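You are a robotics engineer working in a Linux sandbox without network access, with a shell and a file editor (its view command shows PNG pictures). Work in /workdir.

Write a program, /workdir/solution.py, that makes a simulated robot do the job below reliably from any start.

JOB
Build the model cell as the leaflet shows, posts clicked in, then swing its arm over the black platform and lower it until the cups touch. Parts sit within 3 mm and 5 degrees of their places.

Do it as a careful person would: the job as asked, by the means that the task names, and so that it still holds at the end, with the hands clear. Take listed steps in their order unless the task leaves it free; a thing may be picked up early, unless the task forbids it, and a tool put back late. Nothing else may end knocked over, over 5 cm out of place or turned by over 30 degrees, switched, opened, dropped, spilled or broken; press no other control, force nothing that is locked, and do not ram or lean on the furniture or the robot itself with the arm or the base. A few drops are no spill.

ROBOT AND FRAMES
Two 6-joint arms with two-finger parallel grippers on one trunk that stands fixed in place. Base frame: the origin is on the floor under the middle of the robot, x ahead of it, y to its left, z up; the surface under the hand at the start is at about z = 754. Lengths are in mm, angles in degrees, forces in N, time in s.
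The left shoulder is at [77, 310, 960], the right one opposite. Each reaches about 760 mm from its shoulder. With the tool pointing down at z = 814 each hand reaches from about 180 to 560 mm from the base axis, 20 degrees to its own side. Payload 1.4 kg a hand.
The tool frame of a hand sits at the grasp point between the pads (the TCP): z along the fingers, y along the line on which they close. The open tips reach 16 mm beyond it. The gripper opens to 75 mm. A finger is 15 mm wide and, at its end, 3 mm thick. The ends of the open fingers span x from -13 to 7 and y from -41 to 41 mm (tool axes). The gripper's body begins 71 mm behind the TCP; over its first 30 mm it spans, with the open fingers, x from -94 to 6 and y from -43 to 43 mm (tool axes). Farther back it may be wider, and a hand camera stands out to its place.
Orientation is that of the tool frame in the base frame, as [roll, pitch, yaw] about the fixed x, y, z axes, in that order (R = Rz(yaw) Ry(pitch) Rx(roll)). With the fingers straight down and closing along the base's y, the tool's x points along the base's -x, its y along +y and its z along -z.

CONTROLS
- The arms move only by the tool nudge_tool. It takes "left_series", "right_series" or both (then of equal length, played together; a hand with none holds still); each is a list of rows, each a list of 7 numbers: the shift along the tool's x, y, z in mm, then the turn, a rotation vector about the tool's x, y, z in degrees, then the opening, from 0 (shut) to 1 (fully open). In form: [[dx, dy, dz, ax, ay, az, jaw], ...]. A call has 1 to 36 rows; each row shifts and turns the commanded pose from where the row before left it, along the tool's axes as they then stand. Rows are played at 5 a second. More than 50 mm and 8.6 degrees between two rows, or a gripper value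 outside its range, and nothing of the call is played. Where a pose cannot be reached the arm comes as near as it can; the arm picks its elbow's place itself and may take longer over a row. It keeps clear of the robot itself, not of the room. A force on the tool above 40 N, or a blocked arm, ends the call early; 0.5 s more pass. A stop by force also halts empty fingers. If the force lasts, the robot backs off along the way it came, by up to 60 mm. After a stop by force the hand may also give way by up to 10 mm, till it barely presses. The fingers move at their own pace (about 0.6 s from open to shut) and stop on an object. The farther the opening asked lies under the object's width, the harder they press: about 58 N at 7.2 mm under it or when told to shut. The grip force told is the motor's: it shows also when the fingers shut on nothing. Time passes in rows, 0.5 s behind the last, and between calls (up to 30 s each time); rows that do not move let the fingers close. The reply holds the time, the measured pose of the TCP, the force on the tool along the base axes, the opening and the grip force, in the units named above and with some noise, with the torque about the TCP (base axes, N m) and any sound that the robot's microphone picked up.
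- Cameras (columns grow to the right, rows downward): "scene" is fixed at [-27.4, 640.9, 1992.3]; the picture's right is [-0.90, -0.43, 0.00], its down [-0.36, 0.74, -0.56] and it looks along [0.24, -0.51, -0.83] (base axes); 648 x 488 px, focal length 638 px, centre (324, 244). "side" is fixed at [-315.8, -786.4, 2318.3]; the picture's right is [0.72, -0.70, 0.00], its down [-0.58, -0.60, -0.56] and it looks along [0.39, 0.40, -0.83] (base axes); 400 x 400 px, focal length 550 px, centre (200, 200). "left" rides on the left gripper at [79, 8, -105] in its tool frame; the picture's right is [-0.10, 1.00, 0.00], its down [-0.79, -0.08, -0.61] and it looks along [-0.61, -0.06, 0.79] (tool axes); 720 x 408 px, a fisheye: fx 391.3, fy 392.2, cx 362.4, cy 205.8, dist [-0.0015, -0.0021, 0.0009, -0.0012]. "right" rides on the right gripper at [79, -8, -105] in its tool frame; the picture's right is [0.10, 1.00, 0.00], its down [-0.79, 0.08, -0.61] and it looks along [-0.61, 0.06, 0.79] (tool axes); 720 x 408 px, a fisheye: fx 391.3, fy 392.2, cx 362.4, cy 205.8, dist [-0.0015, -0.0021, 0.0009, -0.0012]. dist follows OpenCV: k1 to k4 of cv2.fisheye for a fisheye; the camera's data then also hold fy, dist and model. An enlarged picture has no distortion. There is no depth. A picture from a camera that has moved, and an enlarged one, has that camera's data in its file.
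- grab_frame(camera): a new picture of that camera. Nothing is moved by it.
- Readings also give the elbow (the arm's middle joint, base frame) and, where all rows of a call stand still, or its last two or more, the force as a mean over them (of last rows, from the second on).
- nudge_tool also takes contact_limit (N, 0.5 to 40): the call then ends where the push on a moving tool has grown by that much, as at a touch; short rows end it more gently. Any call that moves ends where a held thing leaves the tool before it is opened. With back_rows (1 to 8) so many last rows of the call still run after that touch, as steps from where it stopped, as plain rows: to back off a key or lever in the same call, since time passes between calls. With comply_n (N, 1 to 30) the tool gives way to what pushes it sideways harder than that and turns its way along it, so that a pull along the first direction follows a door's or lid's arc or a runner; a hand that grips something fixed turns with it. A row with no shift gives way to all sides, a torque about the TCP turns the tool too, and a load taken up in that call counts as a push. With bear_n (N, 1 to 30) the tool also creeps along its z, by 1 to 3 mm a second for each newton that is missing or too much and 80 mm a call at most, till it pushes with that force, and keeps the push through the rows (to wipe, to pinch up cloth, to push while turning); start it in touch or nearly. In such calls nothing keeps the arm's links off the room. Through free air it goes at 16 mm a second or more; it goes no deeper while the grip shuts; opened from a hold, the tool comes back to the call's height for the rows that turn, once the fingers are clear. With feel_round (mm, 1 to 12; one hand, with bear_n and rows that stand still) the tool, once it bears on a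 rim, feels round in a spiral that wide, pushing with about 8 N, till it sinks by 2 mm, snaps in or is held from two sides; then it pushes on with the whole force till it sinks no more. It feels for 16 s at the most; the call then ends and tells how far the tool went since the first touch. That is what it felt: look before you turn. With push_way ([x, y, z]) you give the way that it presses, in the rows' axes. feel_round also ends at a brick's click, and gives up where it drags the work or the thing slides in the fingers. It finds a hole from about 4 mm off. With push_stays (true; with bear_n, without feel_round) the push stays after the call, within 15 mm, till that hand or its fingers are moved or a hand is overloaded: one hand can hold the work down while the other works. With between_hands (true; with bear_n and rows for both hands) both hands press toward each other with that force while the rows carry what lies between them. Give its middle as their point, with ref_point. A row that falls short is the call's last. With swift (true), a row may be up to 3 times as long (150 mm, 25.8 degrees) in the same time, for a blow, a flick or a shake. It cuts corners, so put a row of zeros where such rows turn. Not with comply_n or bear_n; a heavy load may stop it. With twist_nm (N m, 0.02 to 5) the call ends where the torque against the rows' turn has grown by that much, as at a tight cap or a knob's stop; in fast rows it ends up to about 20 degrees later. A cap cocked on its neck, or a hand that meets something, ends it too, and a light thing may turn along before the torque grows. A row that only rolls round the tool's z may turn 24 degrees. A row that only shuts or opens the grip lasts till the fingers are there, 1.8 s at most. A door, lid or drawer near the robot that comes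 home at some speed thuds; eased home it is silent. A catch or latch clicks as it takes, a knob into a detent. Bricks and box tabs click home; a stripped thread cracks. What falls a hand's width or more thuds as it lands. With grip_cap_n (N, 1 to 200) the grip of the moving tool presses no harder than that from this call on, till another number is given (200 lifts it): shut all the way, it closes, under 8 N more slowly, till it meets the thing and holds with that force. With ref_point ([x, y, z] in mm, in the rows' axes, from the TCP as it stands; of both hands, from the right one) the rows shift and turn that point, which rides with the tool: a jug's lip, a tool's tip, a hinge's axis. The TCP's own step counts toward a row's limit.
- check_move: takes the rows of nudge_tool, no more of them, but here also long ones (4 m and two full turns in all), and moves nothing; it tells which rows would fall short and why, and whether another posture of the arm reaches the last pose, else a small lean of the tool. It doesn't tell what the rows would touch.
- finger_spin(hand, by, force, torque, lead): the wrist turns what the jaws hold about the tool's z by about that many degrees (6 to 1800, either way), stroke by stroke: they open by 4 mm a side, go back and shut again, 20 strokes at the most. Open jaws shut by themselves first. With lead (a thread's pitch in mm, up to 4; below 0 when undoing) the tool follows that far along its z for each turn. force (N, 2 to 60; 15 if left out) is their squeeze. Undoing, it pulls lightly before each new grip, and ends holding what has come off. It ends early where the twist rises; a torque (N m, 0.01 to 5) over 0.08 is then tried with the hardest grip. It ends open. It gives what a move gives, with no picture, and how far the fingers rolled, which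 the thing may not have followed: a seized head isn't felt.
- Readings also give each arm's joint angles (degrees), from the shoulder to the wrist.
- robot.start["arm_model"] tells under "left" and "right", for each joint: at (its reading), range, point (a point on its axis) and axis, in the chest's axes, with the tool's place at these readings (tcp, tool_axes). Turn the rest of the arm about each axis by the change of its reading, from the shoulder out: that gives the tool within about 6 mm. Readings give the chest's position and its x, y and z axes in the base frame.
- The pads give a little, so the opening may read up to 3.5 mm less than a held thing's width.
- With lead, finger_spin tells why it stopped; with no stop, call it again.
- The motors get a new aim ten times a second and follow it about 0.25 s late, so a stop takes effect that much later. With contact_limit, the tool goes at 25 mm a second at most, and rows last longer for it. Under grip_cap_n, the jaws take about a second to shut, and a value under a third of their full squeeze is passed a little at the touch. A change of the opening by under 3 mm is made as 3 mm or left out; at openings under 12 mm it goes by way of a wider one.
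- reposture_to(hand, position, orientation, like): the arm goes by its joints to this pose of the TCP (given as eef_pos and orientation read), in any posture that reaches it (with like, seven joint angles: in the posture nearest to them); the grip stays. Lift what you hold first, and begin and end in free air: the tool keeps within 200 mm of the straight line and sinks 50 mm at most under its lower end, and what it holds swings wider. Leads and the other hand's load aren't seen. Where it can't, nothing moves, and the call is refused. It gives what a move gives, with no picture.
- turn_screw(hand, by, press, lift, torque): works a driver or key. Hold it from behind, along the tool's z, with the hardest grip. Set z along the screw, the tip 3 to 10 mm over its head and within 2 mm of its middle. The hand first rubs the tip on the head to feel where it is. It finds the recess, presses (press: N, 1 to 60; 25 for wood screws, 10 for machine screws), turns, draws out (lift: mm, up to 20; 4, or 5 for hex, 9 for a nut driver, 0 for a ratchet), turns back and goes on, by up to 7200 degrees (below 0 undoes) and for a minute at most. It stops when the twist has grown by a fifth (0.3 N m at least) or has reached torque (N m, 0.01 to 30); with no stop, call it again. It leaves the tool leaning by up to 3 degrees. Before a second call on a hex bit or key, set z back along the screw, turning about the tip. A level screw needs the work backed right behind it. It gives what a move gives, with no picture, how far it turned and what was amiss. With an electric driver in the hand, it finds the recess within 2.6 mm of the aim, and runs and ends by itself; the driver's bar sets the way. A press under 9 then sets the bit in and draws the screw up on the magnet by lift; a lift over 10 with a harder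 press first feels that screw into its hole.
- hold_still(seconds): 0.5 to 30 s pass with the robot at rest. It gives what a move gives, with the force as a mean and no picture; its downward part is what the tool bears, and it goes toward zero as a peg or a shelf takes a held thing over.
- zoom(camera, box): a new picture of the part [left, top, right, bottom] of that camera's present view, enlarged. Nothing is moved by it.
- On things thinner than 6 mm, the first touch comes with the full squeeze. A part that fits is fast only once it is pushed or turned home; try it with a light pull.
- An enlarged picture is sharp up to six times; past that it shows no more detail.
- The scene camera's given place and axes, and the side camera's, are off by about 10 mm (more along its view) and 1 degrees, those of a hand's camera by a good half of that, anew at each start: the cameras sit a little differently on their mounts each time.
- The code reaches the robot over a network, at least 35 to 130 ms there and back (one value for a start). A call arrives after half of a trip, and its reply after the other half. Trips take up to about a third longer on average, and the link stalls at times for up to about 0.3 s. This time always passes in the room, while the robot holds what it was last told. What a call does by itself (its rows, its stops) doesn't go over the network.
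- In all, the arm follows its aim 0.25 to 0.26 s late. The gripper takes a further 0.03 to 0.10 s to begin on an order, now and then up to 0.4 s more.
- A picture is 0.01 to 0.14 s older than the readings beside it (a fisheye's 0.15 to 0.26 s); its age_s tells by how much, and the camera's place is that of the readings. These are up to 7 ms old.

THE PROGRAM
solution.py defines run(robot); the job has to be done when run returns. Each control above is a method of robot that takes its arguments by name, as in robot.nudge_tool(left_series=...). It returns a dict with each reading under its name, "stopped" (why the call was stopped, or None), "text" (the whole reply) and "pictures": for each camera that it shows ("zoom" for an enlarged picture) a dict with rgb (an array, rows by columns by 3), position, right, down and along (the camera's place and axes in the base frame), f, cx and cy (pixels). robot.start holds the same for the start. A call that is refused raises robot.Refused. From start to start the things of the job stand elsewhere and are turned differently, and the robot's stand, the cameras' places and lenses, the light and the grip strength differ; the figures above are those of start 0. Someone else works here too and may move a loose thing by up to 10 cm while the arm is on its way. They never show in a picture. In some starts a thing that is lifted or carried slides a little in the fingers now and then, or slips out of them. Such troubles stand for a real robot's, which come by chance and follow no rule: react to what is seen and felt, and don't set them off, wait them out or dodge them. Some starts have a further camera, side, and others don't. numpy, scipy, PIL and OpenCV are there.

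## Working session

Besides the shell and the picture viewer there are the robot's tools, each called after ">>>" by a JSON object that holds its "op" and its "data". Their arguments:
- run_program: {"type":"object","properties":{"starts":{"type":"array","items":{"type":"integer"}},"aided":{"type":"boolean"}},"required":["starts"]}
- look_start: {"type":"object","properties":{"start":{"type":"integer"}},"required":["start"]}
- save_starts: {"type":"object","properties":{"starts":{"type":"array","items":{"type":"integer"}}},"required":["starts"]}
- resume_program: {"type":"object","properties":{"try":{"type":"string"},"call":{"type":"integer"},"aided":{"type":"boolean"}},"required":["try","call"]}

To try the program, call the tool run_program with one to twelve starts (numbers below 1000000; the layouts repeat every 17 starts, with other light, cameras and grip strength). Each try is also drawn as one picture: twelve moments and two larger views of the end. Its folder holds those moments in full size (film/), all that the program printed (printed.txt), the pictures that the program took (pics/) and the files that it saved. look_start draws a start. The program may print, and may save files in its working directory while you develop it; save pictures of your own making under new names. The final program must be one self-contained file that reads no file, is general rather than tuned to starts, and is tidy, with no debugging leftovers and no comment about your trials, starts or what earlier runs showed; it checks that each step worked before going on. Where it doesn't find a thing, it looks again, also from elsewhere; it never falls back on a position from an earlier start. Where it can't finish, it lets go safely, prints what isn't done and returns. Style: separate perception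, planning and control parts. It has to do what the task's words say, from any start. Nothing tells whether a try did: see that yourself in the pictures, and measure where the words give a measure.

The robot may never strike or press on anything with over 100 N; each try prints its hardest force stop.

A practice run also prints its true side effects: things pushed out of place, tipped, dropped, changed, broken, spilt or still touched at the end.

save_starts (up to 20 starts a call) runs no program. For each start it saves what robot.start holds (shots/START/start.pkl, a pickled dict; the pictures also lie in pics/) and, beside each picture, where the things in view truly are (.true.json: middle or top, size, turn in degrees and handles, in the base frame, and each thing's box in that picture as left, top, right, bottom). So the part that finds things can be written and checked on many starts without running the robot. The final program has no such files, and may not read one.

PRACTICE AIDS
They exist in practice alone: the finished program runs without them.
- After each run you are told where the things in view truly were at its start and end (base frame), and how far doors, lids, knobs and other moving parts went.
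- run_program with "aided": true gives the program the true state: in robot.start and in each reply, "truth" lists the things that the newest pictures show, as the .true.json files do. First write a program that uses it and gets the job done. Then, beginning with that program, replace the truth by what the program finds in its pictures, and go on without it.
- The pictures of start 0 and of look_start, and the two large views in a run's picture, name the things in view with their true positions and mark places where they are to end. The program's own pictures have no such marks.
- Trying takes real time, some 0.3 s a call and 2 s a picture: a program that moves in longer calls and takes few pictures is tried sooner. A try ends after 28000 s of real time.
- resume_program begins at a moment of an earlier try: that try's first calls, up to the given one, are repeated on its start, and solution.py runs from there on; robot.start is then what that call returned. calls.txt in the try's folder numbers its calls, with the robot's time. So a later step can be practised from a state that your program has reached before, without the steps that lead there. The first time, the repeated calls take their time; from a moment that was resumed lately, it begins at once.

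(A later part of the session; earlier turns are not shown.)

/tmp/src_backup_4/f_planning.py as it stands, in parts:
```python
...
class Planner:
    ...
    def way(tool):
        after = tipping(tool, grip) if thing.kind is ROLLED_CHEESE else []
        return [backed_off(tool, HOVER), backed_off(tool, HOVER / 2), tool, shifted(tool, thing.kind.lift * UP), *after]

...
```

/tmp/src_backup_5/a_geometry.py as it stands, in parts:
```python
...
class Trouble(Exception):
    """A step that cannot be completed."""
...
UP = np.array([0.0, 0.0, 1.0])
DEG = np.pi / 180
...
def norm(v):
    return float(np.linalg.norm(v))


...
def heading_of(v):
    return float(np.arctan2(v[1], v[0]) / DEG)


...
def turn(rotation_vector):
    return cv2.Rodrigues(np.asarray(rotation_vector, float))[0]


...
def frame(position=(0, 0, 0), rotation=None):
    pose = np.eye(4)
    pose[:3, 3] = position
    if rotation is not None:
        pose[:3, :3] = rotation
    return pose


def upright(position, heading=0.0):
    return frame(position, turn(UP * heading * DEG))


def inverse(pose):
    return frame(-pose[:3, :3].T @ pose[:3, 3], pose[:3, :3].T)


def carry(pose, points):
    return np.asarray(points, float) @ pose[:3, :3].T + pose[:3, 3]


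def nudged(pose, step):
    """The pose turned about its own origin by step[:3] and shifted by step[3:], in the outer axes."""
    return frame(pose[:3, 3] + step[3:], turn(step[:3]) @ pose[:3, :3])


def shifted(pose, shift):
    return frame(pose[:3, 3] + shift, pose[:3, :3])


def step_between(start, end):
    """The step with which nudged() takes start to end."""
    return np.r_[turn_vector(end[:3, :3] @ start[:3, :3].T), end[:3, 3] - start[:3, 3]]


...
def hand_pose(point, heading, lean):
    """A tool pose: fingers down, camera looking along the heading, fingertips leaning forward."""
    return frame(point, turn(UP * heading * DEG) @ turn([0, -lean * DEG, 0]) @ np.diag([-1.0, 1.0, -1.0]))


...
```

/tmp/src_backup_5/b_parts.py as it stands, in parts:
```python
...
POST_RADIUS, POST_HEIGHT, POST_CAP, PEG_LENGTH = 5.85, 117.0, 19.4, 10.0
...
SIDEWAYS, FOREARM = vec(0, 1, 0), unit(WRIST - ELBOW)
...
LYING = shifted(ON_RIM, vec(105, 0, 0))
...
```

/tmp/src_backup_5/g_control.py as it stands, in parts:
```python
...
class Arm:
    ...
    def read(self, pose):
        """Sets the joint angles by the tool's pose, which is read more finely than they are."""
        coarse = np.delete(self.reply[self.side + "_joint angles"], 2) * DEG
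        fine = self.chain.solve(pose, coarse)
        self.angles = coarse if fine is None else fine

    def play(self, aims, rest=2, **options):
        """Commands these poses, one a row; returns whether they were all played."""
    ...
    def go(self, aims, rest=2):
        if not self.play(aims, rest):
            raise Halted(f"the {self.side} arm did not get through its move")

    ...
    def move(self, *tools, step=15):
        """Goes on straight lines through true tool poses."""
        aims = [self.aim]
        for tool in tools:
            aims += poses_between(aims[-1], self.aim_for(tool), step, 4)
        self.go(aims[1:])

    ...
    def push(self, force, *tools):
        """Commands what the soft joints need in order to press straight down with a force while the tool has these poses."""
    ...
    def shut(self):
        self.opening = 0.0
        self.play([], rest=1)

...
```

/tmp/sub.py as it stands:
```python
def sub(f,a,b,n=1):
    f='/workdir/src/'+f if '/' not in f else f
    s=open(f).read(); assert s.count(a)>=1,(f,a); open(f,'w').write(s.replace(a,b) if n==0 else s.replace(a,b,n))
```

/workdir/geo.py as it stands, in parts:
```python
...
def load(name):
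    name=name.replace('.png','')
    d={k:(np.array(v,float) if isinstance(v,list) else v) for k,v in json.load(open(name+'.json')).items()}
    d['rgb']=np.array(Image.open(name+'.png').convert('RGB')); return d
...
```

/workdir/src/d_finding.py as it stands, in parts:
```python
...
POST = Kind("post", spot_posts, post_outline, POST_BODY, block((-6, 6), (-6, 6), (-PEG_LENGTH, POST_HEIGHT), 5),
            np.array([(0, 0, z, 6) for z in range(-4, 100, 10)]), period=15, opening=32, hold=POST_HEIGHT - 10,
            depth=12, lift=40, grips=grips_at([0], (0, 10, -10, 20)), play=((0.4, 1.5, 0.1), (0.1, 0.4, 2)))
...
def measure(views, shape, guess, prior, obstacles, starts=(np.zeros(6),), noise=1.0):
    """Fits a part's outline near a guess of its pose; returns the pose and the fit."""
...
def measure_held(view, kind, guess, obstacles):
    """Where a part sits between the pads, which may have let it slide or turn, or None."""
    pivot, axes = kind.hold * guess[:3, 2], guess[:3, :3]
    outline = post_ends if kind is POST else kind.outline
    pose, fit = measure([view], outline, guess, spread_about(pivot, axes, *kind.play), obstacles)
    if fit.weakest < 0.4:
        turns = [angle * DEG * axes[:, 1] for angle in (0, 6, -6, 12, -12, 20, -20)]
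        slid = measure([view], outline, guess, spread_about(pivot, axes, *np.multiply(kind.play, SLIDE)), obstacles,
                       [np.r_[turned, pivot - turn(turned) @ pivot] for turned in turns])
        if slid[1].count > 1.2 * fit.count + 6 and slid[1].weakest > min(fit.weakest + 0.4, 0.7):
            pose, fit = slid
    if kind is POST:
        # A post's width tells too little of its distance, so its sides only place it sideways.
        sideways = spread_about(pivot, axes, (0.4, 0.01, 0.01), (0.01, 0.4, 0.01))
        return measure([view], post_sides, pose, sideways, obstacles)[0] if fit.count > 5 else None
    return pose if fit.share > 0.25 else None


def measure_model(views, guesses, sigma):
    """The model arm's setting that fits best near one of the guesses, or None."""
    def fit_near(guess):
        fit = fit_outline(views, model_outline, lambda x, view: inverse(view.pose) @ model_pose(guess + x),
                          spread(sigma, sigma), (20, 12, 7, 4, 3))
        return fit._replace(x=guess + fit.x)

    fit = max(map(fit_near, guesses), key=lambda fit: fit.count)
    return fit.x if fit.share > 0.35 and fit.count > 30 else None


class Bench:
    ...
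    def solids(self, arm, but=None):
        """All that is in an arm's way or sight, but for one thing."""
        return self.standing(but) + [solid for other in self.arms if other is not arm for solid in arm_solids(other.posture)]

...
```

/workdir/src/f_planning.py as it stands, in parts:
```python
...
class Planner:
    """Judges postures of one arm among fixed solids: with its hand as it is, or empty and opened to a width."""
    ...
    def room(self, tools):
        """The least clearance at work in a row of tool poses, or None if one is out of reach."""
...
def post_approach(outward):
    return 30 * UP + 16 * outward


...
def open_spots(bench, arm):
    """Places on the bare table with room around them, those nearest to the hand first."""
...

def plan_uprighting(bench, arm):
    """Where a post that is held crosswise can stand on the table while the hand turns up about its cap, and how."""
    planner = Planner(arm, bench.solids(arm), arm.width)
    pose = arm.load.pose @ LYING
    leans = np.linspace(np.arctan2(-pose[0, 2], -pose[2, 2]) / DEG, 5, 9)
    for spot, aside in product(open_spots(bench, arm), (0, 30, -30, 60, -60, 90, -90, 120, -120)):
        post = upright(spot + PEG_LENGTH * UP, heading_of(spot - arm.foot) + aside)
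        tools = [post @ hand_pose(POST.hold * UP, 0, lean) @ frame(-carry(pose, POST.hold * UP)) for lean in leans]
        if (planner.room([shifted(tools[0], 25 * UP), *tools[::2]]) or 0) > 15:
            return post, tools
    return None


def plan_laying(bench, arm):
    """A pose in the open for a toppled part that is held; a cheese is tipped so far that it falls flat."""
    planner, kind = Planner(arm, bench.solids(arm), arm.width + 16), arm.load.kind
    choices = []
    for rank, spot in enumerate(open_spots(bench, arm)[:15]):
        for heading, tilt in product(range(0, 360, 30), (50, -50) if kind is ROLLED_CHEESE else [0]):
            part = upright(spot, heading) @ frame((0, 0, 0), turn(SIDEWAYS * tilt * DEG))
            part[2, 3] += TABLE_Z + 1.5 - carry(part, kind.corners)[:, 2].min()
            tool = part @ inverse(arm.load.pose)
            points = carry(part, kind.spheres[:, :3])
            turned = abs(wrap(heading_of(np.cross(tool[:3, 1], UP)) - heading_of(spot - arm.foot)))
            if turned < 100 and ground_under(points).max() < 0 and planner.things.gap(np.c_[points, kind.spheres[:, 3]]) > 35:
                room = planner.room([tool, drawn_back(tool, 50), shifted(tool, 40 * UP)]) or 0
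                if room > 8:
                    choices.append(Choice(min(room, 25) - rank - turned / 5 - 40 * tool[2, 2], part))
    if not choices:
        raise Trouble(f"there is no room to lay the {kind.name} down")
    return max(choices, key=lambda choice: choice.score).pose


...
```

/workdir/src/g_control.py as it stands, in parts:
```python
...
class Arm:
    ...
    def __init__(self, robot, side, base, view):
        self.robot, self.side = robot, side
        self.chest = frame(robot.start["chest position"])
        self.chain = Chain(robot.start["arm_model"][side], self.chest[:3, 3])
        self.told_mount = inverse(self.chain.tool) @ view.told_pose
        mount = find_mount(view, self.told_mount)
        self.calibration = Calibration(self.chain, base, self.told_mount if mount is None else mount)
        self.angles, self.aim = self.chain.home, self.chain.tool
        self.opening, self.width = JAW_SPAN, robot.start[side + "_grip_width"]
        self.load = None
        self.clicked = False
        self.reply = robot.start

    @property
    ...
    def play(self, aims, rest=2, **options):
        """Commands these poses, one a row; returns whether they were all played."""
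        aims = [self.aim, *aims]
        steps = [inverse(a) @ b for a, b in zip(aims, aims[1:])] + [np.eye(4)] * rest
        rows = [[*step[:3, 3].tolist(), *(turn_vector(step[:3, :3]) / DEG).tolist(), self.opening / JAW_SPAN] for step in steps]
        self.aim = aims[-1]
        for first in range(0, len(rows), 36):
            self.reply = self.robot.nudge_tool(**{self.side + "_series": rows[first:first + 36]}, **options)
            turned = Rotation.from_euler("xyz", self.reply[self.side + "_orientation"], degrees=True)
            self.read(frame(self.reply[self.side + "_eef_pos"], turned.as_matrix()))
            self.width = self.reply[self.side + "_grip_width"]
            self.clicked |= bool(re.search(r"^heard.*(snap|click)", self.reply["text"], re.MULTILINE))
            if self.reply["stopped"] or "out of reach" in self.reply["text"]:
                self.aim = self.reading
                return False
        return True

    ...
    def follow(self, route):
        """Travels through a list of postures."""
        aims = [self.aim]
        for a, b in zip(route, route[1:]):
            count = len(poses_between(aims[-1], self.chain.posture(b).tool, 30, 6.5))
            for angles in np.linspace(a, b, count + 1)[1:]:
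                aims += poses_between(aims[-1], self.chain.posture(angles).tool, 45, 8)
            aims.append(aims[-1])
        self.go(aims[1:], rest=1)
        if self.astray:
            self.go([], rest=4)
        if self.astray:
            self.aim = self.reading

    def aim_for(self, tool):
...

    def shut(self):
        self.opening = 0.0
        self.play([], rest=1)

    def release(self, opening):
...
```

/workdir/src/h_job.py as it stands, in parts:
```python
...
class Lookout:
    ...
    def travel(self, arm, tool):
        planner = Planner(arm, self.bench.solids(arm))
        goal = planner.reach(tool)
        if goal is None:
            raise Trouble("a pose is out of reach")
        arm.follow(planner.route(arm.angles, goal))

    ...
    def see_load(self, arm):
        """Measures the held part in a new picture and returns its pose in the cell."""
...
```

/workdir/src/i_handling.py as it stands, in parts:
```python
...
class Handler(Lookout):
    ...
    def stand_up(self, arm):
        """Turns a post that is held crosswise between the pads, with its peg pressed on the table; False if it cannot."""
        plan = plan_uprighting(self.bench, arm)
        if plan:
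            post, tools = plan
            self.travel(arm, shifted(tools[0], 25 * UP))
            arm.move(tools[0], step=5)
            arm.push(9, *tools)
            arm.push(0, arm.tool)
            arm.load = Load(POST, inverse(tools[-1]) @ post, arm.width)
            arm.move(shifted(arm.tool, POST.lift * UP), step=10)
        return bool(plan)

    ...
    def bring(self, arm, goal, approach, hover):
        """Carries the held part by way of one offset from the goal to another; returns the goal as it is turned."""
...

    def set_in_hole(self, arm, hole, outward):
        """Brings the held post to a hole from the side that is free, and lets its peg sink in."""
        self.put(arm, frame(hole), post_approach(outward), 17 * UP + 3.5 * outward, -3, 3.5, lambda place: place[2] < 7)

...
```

```bash
cd /workdir && cat src/c_vision.py src/e_kinematics.py
```

```text
# ---------------------------------------------------------------------------------------------
# Perception: pictures, colours and the fitting of outlines
# ---------------------------------------------------------------------------------------------

GAMMA = 2.0


class Colours:
    """Soft colour classes of an array of RGB values, judged against the table's colour in the same picture."""

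    def __init__(self, rgb, table):
        self.rgb = rgb
        logs = np.log((rgb + 4) / (table + 4))
        self.warm = logs[..., 0] - logs[..., 1]
        self.golden = logs[..., 1] - logs[..., 2]
        self.light = rgb.max(-1) / table.max()

    @cached_property
    def red(self):
        return ramp(self.warm - 0.5 * np.maximum(self.golden + 0.14, 0), 0.37, 0.57) * ramp(self.light, 0.15, 0.25)

    @cached_property
    def yellow(self):
        return ramp(self.golden, 0.15, 0.25) * ramp(self.warm, 0.7, 0.55) * ramp(self.light, 0.2, 0.3)

    @cached_property
    def black(self):
        tint = 0.2 * ramp(self.light, 0.45, 0.3)
        return ramp(self.light, 0.75, 0.55) * ramp(self.warm - tint, 0.5, 0.35) * ramp(self.golden - tint, 0.25, 0.15)

    @cached_property
    def white(self):
        return ramp(self.light, 0.6, 0.8) * ramp(abs(self.warm), 0.25, 0.15) * ramp(self.golden, -0.035, -0.065)

    @cached_property
    def bare(self):
        return ramp(self.light, 0.45, 0.6) * ramp(abs(self.warm), 0.25, 0.15) * ramp(abs(self.golden - 0.05), 0.115, 0.085)

    @cached_property
    def empty(self):
        return np.maximum(self.bare, self.red)


def red_inside(inner, outer):
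    return inner.red * (1 - outer.red) * (1 - outer.yellow)


def red_top(inner, outer):
    return inner.red * ramp(outer.warm, 0.25, 0.45) * ramp(outer.rgb[..., 0] / (inner.rgb[..., 0] + 1), 0.9, 0.8)


def dark_on_table(inner, outer):
    return (1 - outer.red) * (1 - outer.yellow) * ramp(inner.rgb[..., 1] / (outer.rgb[..., 1] + 1), 0.8, 0.6)


def dark_on_red(inner, outer):
    return outer.red * ramp(inner.rgb[..., 0] / (outer.rgb[..., 0] + 1), 0.75, 0.6) * (1 - inner.yellow)


def yellow_inside(inner, outer):
    return inner.yellow * (1 - outer.yellow)


def sheen_inside(inner, outer):
    return (1 - outer.yellow) * (1 - inner.red) * (1 - inner.white) * ramp(inner.golden - outer.golden, -0.02, 0.05)


def white_inside(inner, outer):
    return (1 - inner.red) * (1 - inner.yellow) * (1 - outer.white) * ramp(inner.rgb[..., 2] / (outer.rgb[..., 2] + 1), 1.1, 1.3)


def black_inside(inner, outer):
    return inner.black * ramp(inner.light / (outer.light + 0.01), 0.85, 0.65)


def glossy_inside(inner, outer):
    """Not next to a cheese, whose mirror image blurs the edge."""
    return black_inside(inner, outer) * (1 - outer.yellow)


def grey_inside(inner, outer):
    return ramp(inner.golden, -0.08, -0.14) * (1 - inner.red) * ramp(inner.light, 0.2, 0.3) * ramp(inner.light, 1.5, 1.2)


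class View:
    """A picture with its lens and the camera's pose in the cell's frame."""

    def __init__(self, picture):
        self.linear = cv2.GaussianBlur((picture["rgb"].astype(np.float32) / 255) ** GAMMA, (0, 0), 0.6)
        self.rgb = 255 * self.linear ** (1 / GAMMA)
        self.size = vec(*self.rgb.shape[1::-1])
        self.focal = vec(picture["f"], picture.get("fy", picture["f"]))
        self.centre = vec(picture["cx"], picture["cy"])
        self.fisheye = picture["dist"] if picture.get("model") == "fisheye" else None
        u, _, vt = np.linalg.svd(np.stack([picture["right"], picture["down"], picture["along"]], 1))
        self.told_pose = frame(picture["position"], u @ vt)
        self.pose = self.told_pose
        self.hidden = np.zeros(self.rgb.shape[:2], np.uint8)

    @cached_property
    def table(self):
        """The table's colour."""
        sample = Colours(self.rgb[::4, ::4], np.full(3, 255.0))
        beige = (sample.golden > 0.05) & (sample.golden < 0.32) & (abs(sample.warm) < 0.25) & (sample.light > 0.3)
        return np.median(sample.rgb[beige], 0) if beige.mean() > 0.03 else vec(150, 142, 123)

    @cached_property
    def colours(self):
        return Colours(self.rgb, self.table)

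    def pixels(self, points):
        """Where points given in the camera's axes show."""
        if self.fisheye is None:
            scale = 1 / np.maximum(points[..., 2], 1e-3)
        else:
            radius = np.hypot(points[..., 0], points[..., 1]) + 1e-9
            angle = np.minimum(np.arctan2(radius, points[..., 2]), 1.5)
            scale = angle * np.polyval([*self.fisheye[::-1], 1], angle * angle) / radius
        return points[..., :2] * scale[..., None] * self.focal + self.centre

    def project(self, points):
        return self.pixels(carry(inverse(self.pose), points))

    def hide(self, points):
        """Leaves out the part of the picture that a convex body covers."""
        rim = np.round(np.clip(self.project(points), -3000, 3000)).astype(np.int32)
        cv2.fillConvexPoly(self.hidden, cv2.convexHull(rim), 1)

    def without(self, bodies):
        """A copy with some convex bodies left out."""
        view = copy(self)
        view.hidden = self.hidden.copy()
        for points in bodies:
            view.hide(points)
        return view

    def shows(self, pixels, margin=3):
        inside = np.all((pixels > margin) & (pixels < self.size - margin), -1)
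        column, row = np.moveaxis(np.clip(pixels, 0, self.size - 1).astype(int), -1, 0)
        return inside & (self.hidden[row, column] == 0)

    def sample(self, image, pixels):
        """Values of an image of this view's size at an array of pixels, rows by columns by 2."""
        pixels = (pixels - 0.5).astype(np.float32)
        return cv2.remap(image, pixels[..., 0], pixels[..., 1], cv2.INTER_LINEAR, borderMode=cv2.BORDER_REPLICATE)


# Points on an outline, the outline's direction there, a direction out of the body, and the colours expected.
Edge = namedtuple("Edge", "points along outward cue")


class Fit(namedtuple("Fit", "x information count sought weakest")):
    """Fitted values, with how many of the outline's points were found in place, and how well its worst edge shows."""

    @property
    def share(self):
        return self.count / max(self.sought, 1)


def straight_edge(start, end, outward, cue, spacing):
    count = max(int(norm(end - start) / spacing), 1)
    points = start + (np.arange(count)[:, None] + 0.5) / count * (end - start)
    return Edge(points, np.tile(unit(end - start), (count, 1)), np.tile(outward, (count, 1)), cue)


def round_edge(middle, radius, cue, count):
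    outward = ring(1, 0, count)
    return Edge(middle + radius * outward, np.cross(UP, outward), outward, cue)


def part_of(edge, keep):
    return Edge(edge.points[keep], edge.along[keep], edge.outward[keep], edge.cue)


def silhouette(bodies, cue, eye, spacing=1.5):
    """The outline of some convex bodies (arrays of corners) as seen from the eye."""
    forward = unit(np.vstack(bodies).mean(0) - eye)
    across = np.linalg.svd(forward[None])[2][1:]

    def flat(points):
        return (1000 * ((points - eye) @ across.T) / ((points - eye) @ forward)[:, None]).astype(np.float32)

    hulls = [body[cv2.convexHull(flat(body), returnPoints=False)[:, 0]] for body in bodies]
    edges = []
    for hull in hulls:
        steps = np.roll(hull, -1, 0) - hull
        ends = np.cumsum(np.linalg.norm(steps, axis=1))
        marks = np.arange(spacing / 2, ends[-1], spacing)
        side = np.searchsorted(ends, marks)
        along = unit(steps[side])
        points = hull[side] + steps[side] - (ends[side] - marks)[:, None] * along
        outward = unit(np.cross(along, points - eye))
        outward *= np.sign(np.sum(outward * (points - hull.mean(0)), 1))[:, None]
        free = np.ones(len(points), bool)
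        for other in (flat(h) for h in hulls if h is not hull):
            free &= [cv2.pointPolygonTest(other, tuple(p), False) < 0 for p in flat(points + 0.5 * outward).tolist()]
        edges.append(part_of(Edge(points, along, outward, cue), free))
    return edges


def match_edge(view, edge, to_camera, reach):
    """Looks up to reach pixels to both sides of an edge's points for the step in colour that it should show.

    Returns the points that were found, their pixels and normals, and how many were looked for.
    """
    local = carry(to_camera, edge.points)
    pixels = view.pixels(local)
    seen = view.shows(pixels, 4) & (local[:, 2] > 20)
    edge, pixels = part_of(edge, seen), pixels[seen]
    if not len(pixels):
        return edge.points, pixels, pixels, 0
    along = unit(view.pixels(carry(to_camera, edge.points + 0.1 * edge.along)) - pixels)
    normal = along[:, ::-1] * (1, -1)
    normal *= np.sign(np.sum(normal * (view.pixels(carry(to_camera, edge.points + 0.1 * edge.outward)) - pixels), 1))[:, None]
    offsets = np.arange(-reach - 3, reach + 3.01, 0.5)
    line = pixels[:, None] + offsets[:, None] * normal[:, None]
    linear = sum(view.sample(view.linear, line + k * along[:, None]) for k in (-1, 0, 1)) / 3
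    profile = 255 * linear ** (1 / GAMMA)
    inner, outer = (Colours(part, view.table) for part in (profile[:, 2:-10], profile[:, 10:-2]))
    jump = np.linalg.norm(linear[:, 8:-4] - linear[:, 4:-8], axis=-1) / (view.table.max() / 255) ** GAMMA
    score = edge.cue(inner, outer) * np.sqrt(jump) * view.shows(line[:, 6:-6], 2)
    best = np.argmax(score * (1 - 0.6 * (offsets[6:-6] / reach) ** 2), 1)
    rows = np.arange(len(best))
    window = linear[rows[:, None], best[:, None] + np.arange(1, 12)]
    change = unit(window[:, 7] - window[:, 3])
    slope = np.sum(np.diff(window, axis=1) * change[:, None], -1)
    weight = np.maximum(slope - 0.35 * slope[:, 3:7].max(1, keepdims=True), 1e-9)
    offset = offsets[best + 6] + weight @ (np.arange(-4.5, 5) * 0.5) / weight.sum(1)
    found = score[rows, best] > 0.13
    return edge.points[found], (pixels + offset[:, None] * normal)[found], normal[found], len(pixels)


def fit_outline(views, outline, placed, prior, reaches, start=None, noise=1.0):
    """Finds the values x for which a body's outline lies best on the views' edges.

    placed(x, view) is the body's pose in the camera's axes, outline(eye) its edges as seen from
    a point in its own axes, and prior the information with which x is held to zero.
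    """
    x = np.zeros(len(prior)) if start is None else np.array(start, float)
    deltas = np.minimum(1e-3 / np.sqrt(np.diag(prior)), 1e-2)
    for reach in reaches:
        matches, tally = [], []
        for view in views:
            to_camera = placed(x, view)
            found = [match_edge(view, edge, to_camera, reach) for edge in outline(inverse(to_camera)[:3, 3])]
            matches.append((view, *(np.concatenate([f[k] for f in found]) for k in range(3))))
            tally += [(len(f[0]), f[3]) for f in found]

        def misses(values):
            return np.concatenate([np.sum((view.pixels(carry(placed(values, view), points)) - pixels) * normals, 1)
                                   for view, points, pixels, normals in matches])

        miss = misses(x)
        slopes = np.stack([(misses(x + step) - miss) / delta for step, delta in zip(np.diag(deltas), deltas)], 1)
        step = np.zeros_like(x)
        for scale in np.geomspace(reach / 2, max(reach / 8, 0.5), 8):
            weights = 1 / (1 + ((miss + slopes @ step) / scale) ** 2) ** 1.5 / max(noise, scale) ** 2
            information = slopes.T @ (slopes * weights[:, None])
            step = -np.linalg.solve(information + prior, slopes.T @ (weights * miss) + prior @ x)
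        x = x + step
    shown, sought = np.array(tally).T
    return Fit(x, information, int(np.sum(abs(misses(x)) < 1.2)), sought.sum(), np.min((shown + 2) / (sought + 2)))


def rectangle_sides(x0, x1, y0, y1, eye):
    """Each side as start, end, outward direction, and how far outside it the eye is for its height."""
    corners = [vec(x0, y0, 0), vec(x1, y0, 0), vec(x1, y1, 0), vec(x0, y1, 0)]
    for start, end in zip(corners, corners[1:] + corners[:1]):
        along = unit(end - start)
        outward = np.cross(along, UP)
        yield start + 4 * along, end - 4 * along, outward, (eye - start) @ outward / eye[2]


def plate_outline(eye, obstacles):
    """What shows of the plate's edges, the turret's black foot, the disc and the holes."""
    edges = []
    for start, end, outward, slant in rectangle_sides(*PLATE, eye):
        if slant < 0:
            edges.append(straight_edge(start, end, outward, red_inside, 5))
        elif slant > 0.2:
            edges.append(straight_edge(start, end, outward, red_top, 7))
            edges.append(straight_edge(start + TABLE_Z * UP, end + TABLE_Z * UP, outward, dark_on_table, 7))
    for start, end, outward, slant in rectangle_sides(-FOOT_HALF, FOOT_HALF, -FOOT_HALF, FOOT_HALF, eye):
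        height = UP * (FOOT_Z if slant < 0 else 0)
        edges.append(straight_edge(start + height, end + height, outward, dark_on_red, 3))
    edges.append(round_edge(DISC, DISC_RADIUS, dark_on_red, 48))
    edges += [round_edge(hole, HOLE_RADIUS, dark_on_red, 12) for hole in HOLES]
    return [part_of(edge, ~obstacles.hide(edge.points, eye)) for edge in edges]


def cheese_outline(eye):
    """The top is told apart because it looks grey from a low angle."""
    rim, = silhouette([CHEESE_BODY], yellow_inside, eye)
    top = rim.points[:, 2] > CHEESE_HEIGHT / 2
    return [part_of(rim, ~top), part_of(rim, top)._replace(cue=sheen_inside)]


def rolled_cheese_outline(eye):
    return silhouette([carry(ON_RIM, CHEESE_BODY)], yellow_inside, eye)


def post_sides(eye):
    rim, = silhouette([POST_BODY], glossy_inside, eye, 2.4)
    return [part_of(rim, (rim.points[:, 2] > 0.1) & (rim.points[:, 2] < POST_HEIGHT - POST_CAP - 8))]


def post_ends(eye):
    """The near edge of the black rod's foot, and its border with the white cap."""
    foot = round_edge(0 * UP, POST_RADIUS, black_inside, 60)
    cap = round_edge((POST_HEIGHT - POST_CAP) * UP, POST_RADIUS, white_inside, 48)
    foot, cap = (part_of(edge, edge.outward @ unit(eye * (1, 1, 0)) > 0.55) for edge in (foot, cap))
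    return [edge._replace(outward=0 * edge.outward - UP) for edge in (foot, cap)]


def post_outline(eye):
    return post_sides(eye) + post_ends(eye)


def lying_post_outline(eye):
    rim, = silhouette([carry(LYING, POST_BODY)], black_inside, eye)
    beyond_cap = carry(inverse(LYING), rim.points)[:, 2] - (POST_HEIGHT - POST_CAP)
    return [part_of(rim, beyond_cap < -3), part_of(rim, beyond_cap > 3)._replace(cue=white_inside)]


def platform_outline(eye):
    return silhouette(PLATFORM_BODIES, black_inside, eye)


def model_outline(eye):
    """The plain stretches of the model's upper arm and forearm, the end of its wrist, and its cups."""
    upper, fore, wrist = (silhouette([link], grey_inside, eye)[0] for link in MODEL_LINKS)
    return [part_of(upper, abs(upper.points[:, 2] - 130) < 35), part_of(fore, abs(fore.points[:, 0] - 70) < 30),
            part_of(wrist, wrist.points[:, 0] > 118), *silhouette(MODEL_CUPS, red_inside, eye)]


def finger_outline(width):
    """The edges of both fingers, in the tool's axes."""
    lines = [(FINGER_TIP, UP, 0.6), (FINGER_OUTER, vec(0, 1, 0), 2), (FINGER_INNER, vec(0, -1, 0), 2)]
    edges = []
    for (line, outward, spacing), mirror in product(lines, (vec(1, 1, 1), vec(1, -1, 1))):
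        corners = (np.array(line) + vec(0, width / 2, 0)) * mirror
        for start, end in zip(corners, corners[1:]):
            trim = 0.1 * (end - start)
            edges.append(straight_edge(start + trim, end - trim, outward * mirror, black_inside, spacing))
    return edges


def find_mount(view, told_mount):
    """The camera's true pose on the hand, from the open fingers in its picture, or None."""
    edges = finger_outline(JAW_SPAN)
    fits = [fit_outline([view], lambda eye: edges, lambda x, _: inverse(nudged(told_mount, x)),
                        spread(0.007, 0.007, 0.007, 6, 6, 6), (36, 24, 12, 6, 3, 3), np.r_[0, 0, 0, shift])
            for shift in (vec(0, 0, 0), 10 * told_mount[:3, 2], -10 * told_mount[:3, 2], vec(0, 8, 0), vec(0, -8, 0))]
    best = max(fits, key=lambda fit: fit.count)
    return nudged(told_mount, best.x) if best.share > 0.55 else None


def hide_hand(view, mount, width):
    """Marks the pixels that the hand itself covers."""
    finger = np.array([*FINGER_TIP, *FINGER_OUTER, vec(9, 25, -72), *FINGER_INNER[1:], vec(-95, 4, -50), vec(-95, 25, -72)])
    finger += vec(0, width / 2, 0)
    pad = np.array([*FINGER_TIP, *FINGER_OUTER[:2], *FINGER_INNER[1:3]]) + vec(0, width / 2, 0)
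    blade = finger[[3, 4, 5, 7, 8, 9, 10, 11]]
    rail = box_corners((-94, 9), (-62, 62), (-95, -62))
    for body in (pad, blade, pad * (1, -1, 1), blade * (1, -1, 1), rail):
        lines = np.concatenate([np.linspace(a, b, 8) for a, b in product(body, body)])
        local = carry(inverse(mount), lines)
        flat = (local[:, :2] / np.maximum(local[:, 2:], 5)).astype(np.float32)
        hull = local[cv2.convexHull(flat, returnPoints=False)[:, 0]]
        rim = np.concatenate([np.linspace(a, b, 12) for a, b in zip(hull, np.roll(hull, -1, 0))])
        cv2.fillPoly(view.hidden, [np.round(np.clip(view.pixels(rim), -3000, 3000)).astype(np.int32)], 1)
    grow = 2 * int(view.focal[0] / 130) + 1
    view.hidden = cv2.dilate(view.hidden, np.ones((grow, grow), np.uint8))


# ---------------------------------------------------------------------------------------------
# The arms: kinematics, and their calibration from pictures of the plate
# ---------------------------------------------------------------------------------------------

Posture = namedtuple("Posture", "tool axes points")


class Chain:
    """An arm's six joints in the robot's base frame, with angles in radians."""

    def __init__(self, model, chest):
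        joints = [k for k, (low, high) in enumerate(model["range"]) if high > low]
        self.home = np.array(model["at"])[joints] * DEG
        self.limits = np.array(model["range"])[joints].T * DEG
        self.axes = unit(np.array(model["axis"], float)[joints])
        self.points = np.array(model["point"])[joints] + chest
        u, _, vt = np.linalg.svd(np.array(model["tool_axes"]).T)
        self.tool = frame(np.array(model["tcp"]) + chest, u @ vt)

    def posture(self, angles):
        rotation, shift, axes, points = np.eye(3), np.zeros(3), [], []
        for axis, point, angle in zip(self.axes, self.points, angles - self.home):
            axes.append(rotation @ axis)
            points.append(rotation @ point + shift)
            rotation = rotation @ turn(axis * angle)
            shift = points[-1] - rotation @ point
        return Posture(frame(shift, rotation) @ self.tool, np.array(axes), np.array(points))

    def solve(self, tool, near):
        """The angles, found from a posture near them, that give this tool pose, or None."""
        angles = np.array(near, float)
        scale = vec(200, 200, 200, 1, 1, 1)
        for _ in range(25):
            posture = self.posture(angles)
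            miss = step_between(posture.tool, tool) * scale
            if norm(miss) < 0.01:
                return angles
            slopes = joint_slopes(posture.axes, posture.points, posture.tool[:3, 3]) * scale[:, None]
            step = np.linalg.solve(slopes.T @ slopes + 4 * np.eye(6), slopes.T @ miss)
            angles = np.clip(angles + step * min(1, 0.5 / norm(step)), self.limits[0] - 0.2, self.limits[1] + 0.2)
        return None


def joint_slopes(axes, points, origin):
    """How a frame at the origin turns and shifts for each joint's turn, 6 by 6."""
    return np.vstack([axes.T, np.cross(axes, origin - points).T])


class Calibration:
    """Tells where the tool truly is in the cell's frame, from the angles that the motors read.

    Its values are the pose of the arm's foot, each joint's zero, the sag of three joints under the
    arm's weight, and a last correction of the tool.
    """

    SIGMAS = np.r_[[0.8 * DEG] * 3, [15] * 3, [2.5 * DEG] * 6, [0.3 * DEG] * 3, [0.3 * DEG] * 3, [0.7] * 3]
    PLAY = np.diag(np.r_[[0.12 * DEG] * 3, [0.6] * 3] ** 2)

    def __init__(self, chain, base, mount):
        self.chain, self.first_base, self.mount = chain, base, mount
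        self.values = np.zeros(len(self.SIGMAS))
        self.covariance = np.diag(self.SIGMAS ** 2)
        self.sightings = []

    @property
    def base(self):
        foot = frame(self.chain.points[0])
        return nudged(self.first_base @ foot, self.values[:6]) @ inverse(foot)

    def loads(self, angles):
        """The torques of the arm's weight on the shoulder, the elbow and the wrist, in N m."""
        tool, axes, points = self.chain.posture(angles)
        middles = np.array([points[1:3].mean(0), points[2:4].mean(0), carry(tool, (-40, 0, -140))])
        moments = np.cross(middles[None] - points[1:4, None], -UP) * vec(0.012, 0.010, 0.015)[:, None]
        return np.sum(axes[1:4] * np.sum(moments * np.triu(np.ones((3, 3)))[..., None], 1), 1)

    def bend(self, angles):
        return self.values[6:12] + np.r_[0, self.values[12:15] * self.loads(angles), 0, 0]

    def posture(self, angles):
        """The true posture in the cell's frame."""
        tool, axes, points = self.chain.posture(angles + self.bend(angles))
        base = self.base
        return Posture(base @ tool @ nudged(np.eye(4), self.values[15:]), axes @ base[:3, :3].T, carry(base, points))

    def solve(self, tool, near):
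        """The angles that the motors read when the tool truly has this pose, or None."""
        true = self.chain.solve(inverse(self.base) @ tool @ inverse(nudged(np.eye(4), self.values[15:])), near)
        return None if true is None else true - self.bend(true - self.bend(true))

    def camera(self, angles):
        """The camera's pose, and its slopes with respect to the values."""
        tool, axes, points = self.posture(angles)
        pose = tool @ self.mount
        joints = joint_slopes(axes, points, pose[:3, 3])
        foot, hand = (np.hstack([joint_slopes(rotation.T, origin, pose[:3, 3]), np.vstack([np.zeros((3, 3)), rotation])])
                      for rotation, origin in ((np.eye(3), points[0]), (tool[:3, :3], tool[:3, 3])))
        return pose, np.hstack([foot, joints, joints[:, 1:4] * self.loads(angles), hand])

    def expected_camera(self, angles):
        """The camera's pose and its covariance."""
        pose, slopes = self.camera(angles)
        return pose, slopes @ self.covariance @ slopes.T + self.PLAY

    def learn(self, angles, camera, information):
        """Takes in a camera pose that was seen; it replaces an earlier one from much the same posture."""
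        weight = np.linalg.solve(np.eye(6) + information @ self.PLAY, information)
        self.sightings = [s for s in self.sightings if np.abs(s[0] - angles).max() > 3 * DEG] + [(angles, camera, weight)]
        for _ in range(3 if len(self.sightings) < 4 else 1):
            normal, pull = np.diag(self.SIGMAS ** -2), -self.values / self.SIGMAS ** 2
            for at, seen, weight in self.sightings:
                pose, slopes = self.camera(at)
                normal += slopes.T @ weight @ slopes
                pull += slopes.T @ weight @ step_between(pose, seen)
            self.covariance = np.linalg.inv(normal)
            self.values = self.values + self.covariance @ pull
```

```bash
cd /workdir && cat e8.py build.sh exp.sh sub.py lg.py hops.py; ls runs | tail -30
```

```text
def experiment(job):
    job.misjudged = 0.0
    arm = job.arms[0]
    _log('stood', job.stand_up(arm))
    job.see_load(arm)
    hole = HOLES[2]
    arm.clicked = False
    job.set_in_hole(arm, hole, unit(hole - DISC))
    arm.press()
    job.leave(arm, frame(hole))
#!/bin/bash
# build.sh [final]
cd /workdir
if [ "$1" = final ]; then cat src/[a-y]_*.py > solution.py; else cat src/[a-z]_*.py > solution.py; fi
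python3 -m py_compile solution.py && wc -l solution.py
#!/bin/bash
# usage: exp.sh experiment_file [try_dir call]
cd /workdir; ./build.sh >/dev/null; cat $1 >> solution.py
if [ -n "$2" ]; then python3 - "$2" "$3" >> solution.py <<'P'
import sys,pickle,zlib,base64
s=pickle.load(open('runs/'+sys.argv[1]+'/states.pkl','rb'))[int(sys.argv[2])]
print("\nimport zlib as _z, base64 as _b\n_CALL=%s\n_STATE=_z.decompress(_b.b64decode(%r))"%(sys.argv[2],base64.b64encode(zlib.compress(s))))
P
fi; python3 -c "exec(compile(open('solution.py').read().replace(\"open('out.txt'\",\"open('/tmp/out.txt'\"),'s','exec'))"; wc solution.py
def sub(f,a,b,n=1):
    f='/workdir/src/'+f if '/' not in f else f
    s=open(f).read(); assert s.count(a)>=1,(f,a); open(f,'w').write(s.replace(a,b) if n==0 else s.replace(a,b,n))
import sys,re,glob
run,a,b=sys.argv[1],int(sys.argv[2]),int(sys.argv[3]); allp=len(sys.argv)>4
for l in open(glob.glob(f'runs/{run}*/out.txt')[0]):
    m=re.match(r'\s*[\d.]+ c(\d+)\s+(.*)',l)
    if not m:
        print(l.rstrip()[:150]); continue
    c,t=int(m[1]),m[2]
    if not a<=c<=b: continue
    if t.startswith('play') and not allp and not re.search(r'w [\d.]+ \S|grip_cap',t): continue
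    if t.startswith('route') and not allp: continue
    if t.startswith('plate sh') and not (allp and sys.argv[4]=='p'): continue
    t=re.sub(r'\s+',' ',t).replace('[ ','[').replace(' ]',']').replace('.0,',',').replace('.0)',')').replace("'",'').replace('. ',' ').replace('.]',']').replace('-0 ','0 ')
    if t.startswith(('held','resting')): t=re.sub(r' h-?\d+ tilt',' t',t)
    print(c,t[:200])
import sys,re,glob
for run in sorted(sum((glob.glob(f'runs/{r}*/out.txt') for r in sys.argv[1:]),[])):
    seq=[];n=0;kind=None;last=''
    for l in open(run):
        m=re.search(r'play \w (\d+) ',l)
        if m: last=int(m[1])
        m=re.search(r'held (\w+)',l)
        if m: kind=m[1]; n+=1
        if re.search(r' plan | handhold |TROUBLE|end$',l):
            if n: seq.append(f'{kind[:2]}{n-3}')
            n=0
            if 'TROUBLE' in l: seq.append('!')
            if 'handhold' in l: seq.append('H')
    print(run.split('/')[1],*seq,l.split()[:2])
023_start2
024_start2
025_start0
025_start1
025_start3
025_start4
026_start0
026_start1
027_start1
027_start3
027_start4
027_start5
028_start1
028_start4
028_start5
028_start6
029_start17
029_start19
029_start24
029_start25
029_start26
029_start27
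029_start28
029_start29
029_start30
029_start31
029_start32
029_start33
030_start19
031_start25
```

```bash
cd /workdir && cp -r src /tmp/src_backup_6 && python3 - <<'E'
from sub import sub
sub('g_control.py','''    @property
    def astray(self):
        """Whether the arm is farther from its command than it comes to rest, as after a stop, which resets the command."""
        miss = step_between(self.aim, self.reading)
        return norm(miss[3:]) > 6.5 or norm(miss[:3]) > 1.1 * DEG
''','''    @property
    def lag(self):
        """How far the arm is from its command; in free air it mostly comes to rest at less than 1."""
        miss = step_between(self.aim, self.reading)
        return max(norm(miss[3:]) / 6.5, norm(miss[:3]) / (1.1 * DEG))
''')
sub('g_control.py','''        self.clicked = False
        self.reply''','''        self.clicked = False
        self.halted = False  # a stop resets the command, to a pose that is known only roughly
        self.reply''')
sub('g_control.py','''                self.aim = self.reading
                return False''','''                self.aim, self.halted = self.reading, True
                return False''')
sub('g_control.py','''"""Travels through a list of postures."""''','''"""Travels through a list of postures; where something holds the arm up, it returns by the same way."""''')
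sub('g_control.py','''        if self.astray:
            self.go([], rest=4)
        if self.astray:
            self.aim = self.reading
''','''        if self.lag > 1:
            self.go([], rest=4)
        if self.lag > 1 and self.halted:
            self.aim = self.reading
        self.halted = False
        if self.lag > 2.5:
            self.go(aims[-2::-1])
            raise Trouble(f"something is in the {self.side} arm's way")
''')
sub('g_control.py','''    def shut(self):
        self.opening = 0.0
        self.play([], rest=1)
''','''    def shut(self, force=200):
        self.opening = 0.0
        self.play([], rest=1, grip_cap_n=force)
''')
sub('d_finding.py','''        return measure([view], post_sides, pose, sideways, obstacles)[0] if fit.count > 5 else None
''','''        pose, sides = measure([view], post_sides, pose, sideways, obstacles)
        return pose if fit.count > 5 and sides.count > 8 else None
''')
s=open('src/f_planning.py').read()
a=s.index('def plan_uprighting'); b=s.index('def plan_laying')
s=s[:a]+'''def plan_uprighting(bench, arm):
    """Tool poses that drag a post's peg over the table, till the post has turned from across the fingers into line with them.

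    Returns them with the post's last pose, or None.
    """
    planner = Planner(arm, bench.solids(arm), arm.width)
    pose = arm.load.pose @ LYING
    leans = np.linspace(np.arctan2(-pose[0, 2], -pose[2, 2]) / DEG, 5, 11)
    tilts = np.clip(leans[0] - leans + 3 * np.sign(leans[0]), -38, 38)
    for spot, aside in product(open_spots(bench, arm), (0, 30, -30, 60, -60, 90, -90, 120, -120)):
        start = upright(spot, heading_of(spot - arm.foot) + aside)
        posts = [start @ frame((0.5 * (lean - leans[0]), 0, 0), turn(-SIDEWAYS * tilt * DEG)) @ frame(PEG_LENGTH * UP)
                 for lean, tilt in zip(leans, tilts)]
        tools = [post @ hand_pose(POST.hold * UP, 0, lean) @ frame(-carry(pose, POST.hold * UP)) for post, lean in zip(posts, leans)]
        if (planner.room([shifted(tools[0], 25 * UP), *tools[::2]]) or 0) > 15:
            return tools, posts[-1]
    return None


'''+s[b:]
open('src/f_planning.py','w').write(s)
sub('i_handling.py','''        """Turns a post that is held crosswise between the pads, with its peg pressed on the table; False if it cannot."""''',
'''        """Lets the table turn a post that is held crosswise, in a light grip; False if there is no room for that."""''')
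sub('i_handling.py','''            post, tools = plan
            self.travel(arm, shifted(tools[0], 25 * UP))
            arm.move(tools[0], step=5)
            arm.push(9, *tools)
            arm.push(0, arm.tool)
''','''            tools, post = plan
            self.travel(arm, shifted(tools[0], 25 * UP))
            arm.move(tools[0], step=5)
            arm.shut(force=10)
            arm.move(*tools[1:], step=6)
            arm.shut()
''')
E
sed -i 's/    job.misjudged = 0.0/    job.misjudged = 0.0\n    for a in job.arms: a.halted = False/' e8.py; ./exp.sh e8.py 029_start25 231; python3 lg.py 031_start25 231 245 a | head -30
```

```text
  2338  13644 152498 solution.py
231 route 3 clear 49..25 q [-19 47 94 79 40 46] t0.5
232 play l 24 p[-110.7 278.6 134] h80 l-60 err [1.2 -0.1 1] r0.6 F [-1 -1 -0] w 10.8
233 play l 6 p[-112.3 278.3 109] h80 l-60 err [-0.4 -0.4 1] r0.3 F [0 0 -0] w 10.8
234 play l 29 p[-127 273.1 97.6] h80 l6 err [0.1 -1.3 -0.7] r0.3 F [1 0 0] w 10.8
235 play l 1 p[-127 272.9 97.8] h80 l6 err [0 -0.2 0.2] r0.1 F [-1 1 -0] w 10.8
236 play l 5 p[-126.7 272.9 136.6] h80 l6 err [0.3 0.1 -1.2] r0.3 F [1 1 -1] w 10.8
236 stood True
237 plate None
237 held post [-134.7 277.2 22] t [4.1 -2.1] d [0.2 0 0 0.4 0.3 4.1] 0.26/9 0.24/8 *0.00/0 TRUE [-122 316 45] -85.0
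237 route 4 clear 26..16 q [32 32 80 67 94 96] t1.3
238 play l 16 p[-130.6 65.6 152.3] h59 l0 err [-31.5 -12.1 6.7] r7.5 F [-4 -2 1] w 10.8
239 play l 0 p[-130.6 65.6 152.2] h59 l0 err [-31.5 -12.1 6.6] r7.5 F [-4 -3 1] w 10.8
240 held post [-149.1 60.2 38.3] t [7.6 1.6] d [0 0 0 -0.2 0.1 -0.2] 0.29/10 0.29/10 *0.00/0 TRUE [-118 98 56] -110.0
241 play l 9 p[-64.6 104.9 133.3] h61 l9 err [26.1 14.9 0.8] r5.6 F [-1 1 0] w 10.8
242 play l 3 p[-67.3 101.7 127.6] h61 l10 err [29.4 15.1 -4.6] r6.2 F [0 0 -1] w 10.8
243 held post [-55 106.9 11.7] t [-5.9 -2.3] d [-0.2 0.1 0 0.3 -0.4 -1.1] 0.87/13 *0.00/0 TRUE [-42 120 1] -179.0
244 play l 13 p[-71.9 94.6 117] h60 l7 err [36.3 12.7 -1.6] r7.7 F [0 -1 1] w 10.8
245 held post [-62.7 99.1 2.9] t [-4.7 -2.5] d [2.2 -1.2 0.1 2 4.2 2] 0.38/12 *0.00/0 TRUE [-42 120 1] -179.0
```

>>> {"op": "resume_program", "data": {"try": "029_start25", "call": 231, "aided": true}}

```text
start 25: the program ran to its end; ended at 559 s after 25 calls; force stops 0; side effects: none; picture: runs/032_start25/film.png
truly, at the start (base frame, mm): model platform middle [462.0, -355.0, 749.0], turned 40.0 degrees; model cheese middle [335.0, 272.0, 755.0], turned -42.0 degrees; model cheese middle [459.0, 315.0, 755.0], turned -61.0 degrees; model cheese middle [640.0, 230.0, 755.0], turned 53.0 degrees; magazine post middle [540.0, 318.0, 808.0], turned -90.0 degrees; magazine post middle [540.0, 270.0, 808.0], turned -90.0 degrees; magazine post middle [540.0, 222.0, 808.0], turned -90.0 degrees; model arm middle [508.0, -46.0, 907.0], turned to 35.0 degrees (shut -6.0, open 40.0); model arm turret middle [496.0, -15.0, 803.0], turned to 70.0 degrees (shut -25.0, open 85.0)
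truly, at the end (base frame, mm): model platform middle [462.0, -355.0, 749.0], turned 40.0 degrees; model cheese middle [420.0, 96.0, 769.0], turned 33.0 degrees; model cheese middle [420.0, 95.0, 799.0], turned -61.0 degrees; model cheese middle [419.0, 95.0, 829.0], turned 8.0 degrees; magazine post middle [405.0, 66.0, 817.0], turned -155.0 degrees; magazine post middle [403.0, 124.0, 809.0], turned -150.0 degrees; magazine post middle [453.0, 95.0, 809.0], turned -179.0 degrees; model arm middle [508.0, -46.0, 907.0], turned to 35.0 degrees (shut -6.0, open 40.0); model arm turret middle [496.0, -15.0, 803.0], turned to 70.0 degrees (shut -25.0, open 85.0); model cell leaflet middle [745.0, -177.0, 873.0], turned -73.0 degrees
truly, parts that move: model arm turns from -6 (shut) to 40 (open) degrees: 35 at the start, 35 to 35 on the way, 35 at the end; model arm turret turns from -25 (shut) to 85 (open) degrees: 70 at the start, 70 to 70 on the way, 70 at the end
```

```bash
cd /workdir && python3 lg.py 032_start25 231 260 a
```

```text
231 route 3 clear 49..25 q [-26 27 129 34 27 82] t0.1
232 play l 29 p[-118 287.2 132.8] h110 l-63 err [1.9 3.1 0.5] r0.4 F [0 -1 -0] w 10.8
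233 play l 6 p[-120.3 284.8 107.8] h110 l-63 err [-0.4 0.6 0.5] r0.5 F [0 0 0] w 10.8
234 play l 0 {grip_cap_n: 10} p[-120.8 284.3 106.8] h110 l-63 err [-0.9 0.1 -0.5] r0.5 F [1 0 0] w 11.2
235 play l 25 p[-151.5 369.1 92.8] h111 l-35 err [1.1 -3.9 5.1] r2.0 F [1 0 2] w 11.2
236 play l 0 {grip_cap_n: 200} p[-151.6 369.5 92.8] h111 l-35 err [1 -3.5 5.1] r1.9 F [0 0 -1] w 10.8
237 play l 5 p[-151.6 369.4 129.7] h111 l-35 err [0 -0.1 -3.1] r0.4 F [0 0 -1] w 10.8
237 stood True
238 plate None
238 held post [-130.1 309.3 26.7] t [-9.9 27.9] d [7.7 3.1 -0.2 -4.4 10.3 -10.9] 1.00/34 *0.83/62 0.44/15 TRUE [-140 337 24] -59.0
238 route 5 clear 31..16 q [31 43 63 75 87 50] t4.9
239 play l 24 p[-97.7 78.3 149.3] h15 l-4 err [-0.3 0.2 -2.2] r0.7 F [1 -1 0] w 10.8
240 held post [-99.2 78.1 27.5] t [-0.1 -0.3] d [0.3 -0.5 0 1 0 -0.1] 1.00/34 *0.73/51 TRUE [-102 78 33] -154.0
241 play l 4 p[-92.5 88.7 139.1] h15 l-4 err [-0.9 -0.3 0.3] r0.2 F [0 -1 -0] w 10.8
242 held post [-95.1 86.8 17.4] t [0.1 -0.2] d [0.2 0 0 0 0.3 -0] 0.93/26 *0.60/42 TRUE [-98 86 23] -155.0
243 play l 12 p[-90.3 90.8 125.1] h15 l-4 err [-0.4 -0.8 0.4] r0.1 F [-1 1 -0] w 10.8
244 held post [-92.1 89 3.6] t [-0.3 -0.1] d [0.1 -0.1 0 0.2 0.2 0] 0.73/19 *0.33/23 TRUE [-95 88 10] -155.0
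245 play l 3 p[-89.7 90.2 123.8] h15 l-4 err [-0.3 -6.1 19] r2.3 F [0 0 7] w 10.8
246 play l 2 p[-89.7 90.2 122.9] h15 l-4 err [-0.3 -9.3 29.6] r3.4 F [0 0 11] w 10.8
247 play l 2 p[-89.8 90.2 122.4] h15 l-4 err [-0.2 -12.7 40] r4.7 F [1 -1 14] w 10.8
248 play l 2 p[-89.2 91.1 121.9] h15 l-4 err [0.9 -15.3 49.9] r5.9 F [0 0 18] w 10.8
249 play l 2 p[-89.2 90.8 121.2] h15 l-4 err [1.5 -19.2 59.5] r6.9 F [-1 0 21] w 10.8
250 play l 2 p[-89.6 91.1 120.5] h15 l-4 err [2 -22.7 69.1] r8.2 F [0 0 24] w 10.8
251 play l 2 p[-91.1 91 119] h15 l-4 err [1.6 -26.7 77.8] r9.1 F [-1 1 27] w 10.8
252 play l 2 p[-91.8 92.5 114.5] h15 l-4 err [2.5 -29.3 84.3] r10.1 F [-1 1 31] w 10.8
253 play l 12 p[-91.1 90.2 124.4] h15 l-3 err [-0.7 0 9.9] r0.6 F [-1 0 3] w 10.8
254 play l 0 p[-89.5 90 119.1] h15 l-4 err [0.8 -0.2 4.6] r0.5 F [0 0 1] w 18.8
255 play l 0 p[-90.2 90.1 116.2] h15 l-4 err [0.1 -0.1 1.6] r0.3 F [-1 0 1] w 31.6
256 play l 3 p[-90 91.4 151.8] h15 l-4 err [0.1 1.2 -4.5] r0.7 F [-4 2 -0] w 31.6
256 end
```

```bash
cd /workdir && python3 - <<'E'
from sub import sub
sub('d_finding.py','''def measure_model(views''','''def propped(post, eye):
    """A post's pose, moved along the lines of sight to its two ends so that its peg rests on the plate."""
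    length = POST_HEIGHT - POST_CAP
    rays = carry(post, [0 * UP, length * UP]) - eye
    foot, cap = rays / rays[:, 2:] * (PEG_LENGTH - post[2, 3])
    return nudged(post, np.r_[np.cross(UP, cap - foot) / length, foot])


def measure_model(views''')
sub('i_handling.py','''    def set_in_hole(self''','''    def gauge_post(self, arm, hole, outward):
        """Rests the held post on the plate beside a hole, which tells how far from the camera it is held."""
        self.bring(arm, frame(hole), post_approach(outward), 20 * UP + 14 * outward)
        arm.push(5, shifted(arm.tool, (PEG_LENGTH - (arm.tool @ arm.load.pose)[2, 3]) * UP))
        seen = self.see_load(arm)
        tool = seen @ inverse(arm.load.pose)
        arm.load.pose = inverse(tool) @ propped(seen, (tool @ arm.calibration.mount)[:3, 3])
        arm.move(arm.tool, shifted(arm.tool, 12 * UP), step=6)

    def set_in_hole(self''')
sub('j_job.py','''                arm.clicked = False
                self.set_in_hole''','''                self.gauge_post(arm, hole, outward)
                arm.clicked = False
                self.set_in_hole''')
E
sed -i 's/    arm.clicked = False/    job.gauge_post(arm, hole, unit(hole - DISC))\n    arm.clicked = False/' e8.py; ./exp.sh e8.py 029_start25 231
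```

```text
  2357  13781 153526 solution.py
```

>>> {"op": "resume_program", "data": {"try": "029_start25", "call": 231, "aided": true}}

```text
start 25: the program ran to its end; ended at 561 s after 27 calls; force stops 0; side effects: none; picture: runs/033_start25/film.png
truly, at the start (base frame, mm): model platform middle [462.0, -355.0, 749.0], turned 40.0 degrees; model cheese middle [335.0, 272.0, 755.0], turned -42.0 degrees; model cheese middle [459.0, 315.0, 755.0], turned -61.0 degrees; model cheese middle [640.0, 230.0, 755.0], turned 53.0 degrees; magazine post middle [540.0, 318.0, 808.0], turned -90.0 degrees; magazine post middle [540.0, 270.0, 808.0], turned -90.0 degrees; magazine post middle [540.0, 222.0, 808.0], turned -90.0 degrees; model arm middle [508.0, -46.0, 907.0], turned to 35.0 degrees (shut -6.0, open 40.0); model arm turret middle [496.0, -15.0, 803.0], turned to 70.0 degrees (shut -25.0, open 85.0)
truly, at the end (base frame, mm): model platform middle [462.0, -355.0, 749.0], turned 40.0 degrees; model cheese middle [420.0, 96.0, 769.0], turned 33.0 degrees; model cheese middle [420.0, 95.0, 799.0], turned -61.0 degrees; model cheese middle [419.0, 95.0, 829.0], turned 8.0 degrees; magazine post middle [403.0, 66.0, 809.0], turned -156.0 degrees; magazine post middle [403.0, 124.0, 809.0], turned -150.0 degrees; magazine post middle [453.0, 95.0, 809.0], turned -179.0 degrees; model arm middle [508.0, -46.0, 907.0], turned to 35.0 degrees (shut -6.0, open 40.0); model arm turret middle [496.0, -15.0, 803.0], turned to 70.0 degrees (shut -25.0, open 85.0); model cell leaflet middle [745.0, -177.0, 873.0], turned -73.0 degrees
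truly, parts that move: model arm turns from -6 (shut) to 40 (open) degrees: 35 at the start, 35 to 35 on the way, 35 at the end; model arm turret turns from -25 (shut) to 85 (open) degrees: 70 at the start, 70 to 70 on the way, 70 at the end
```

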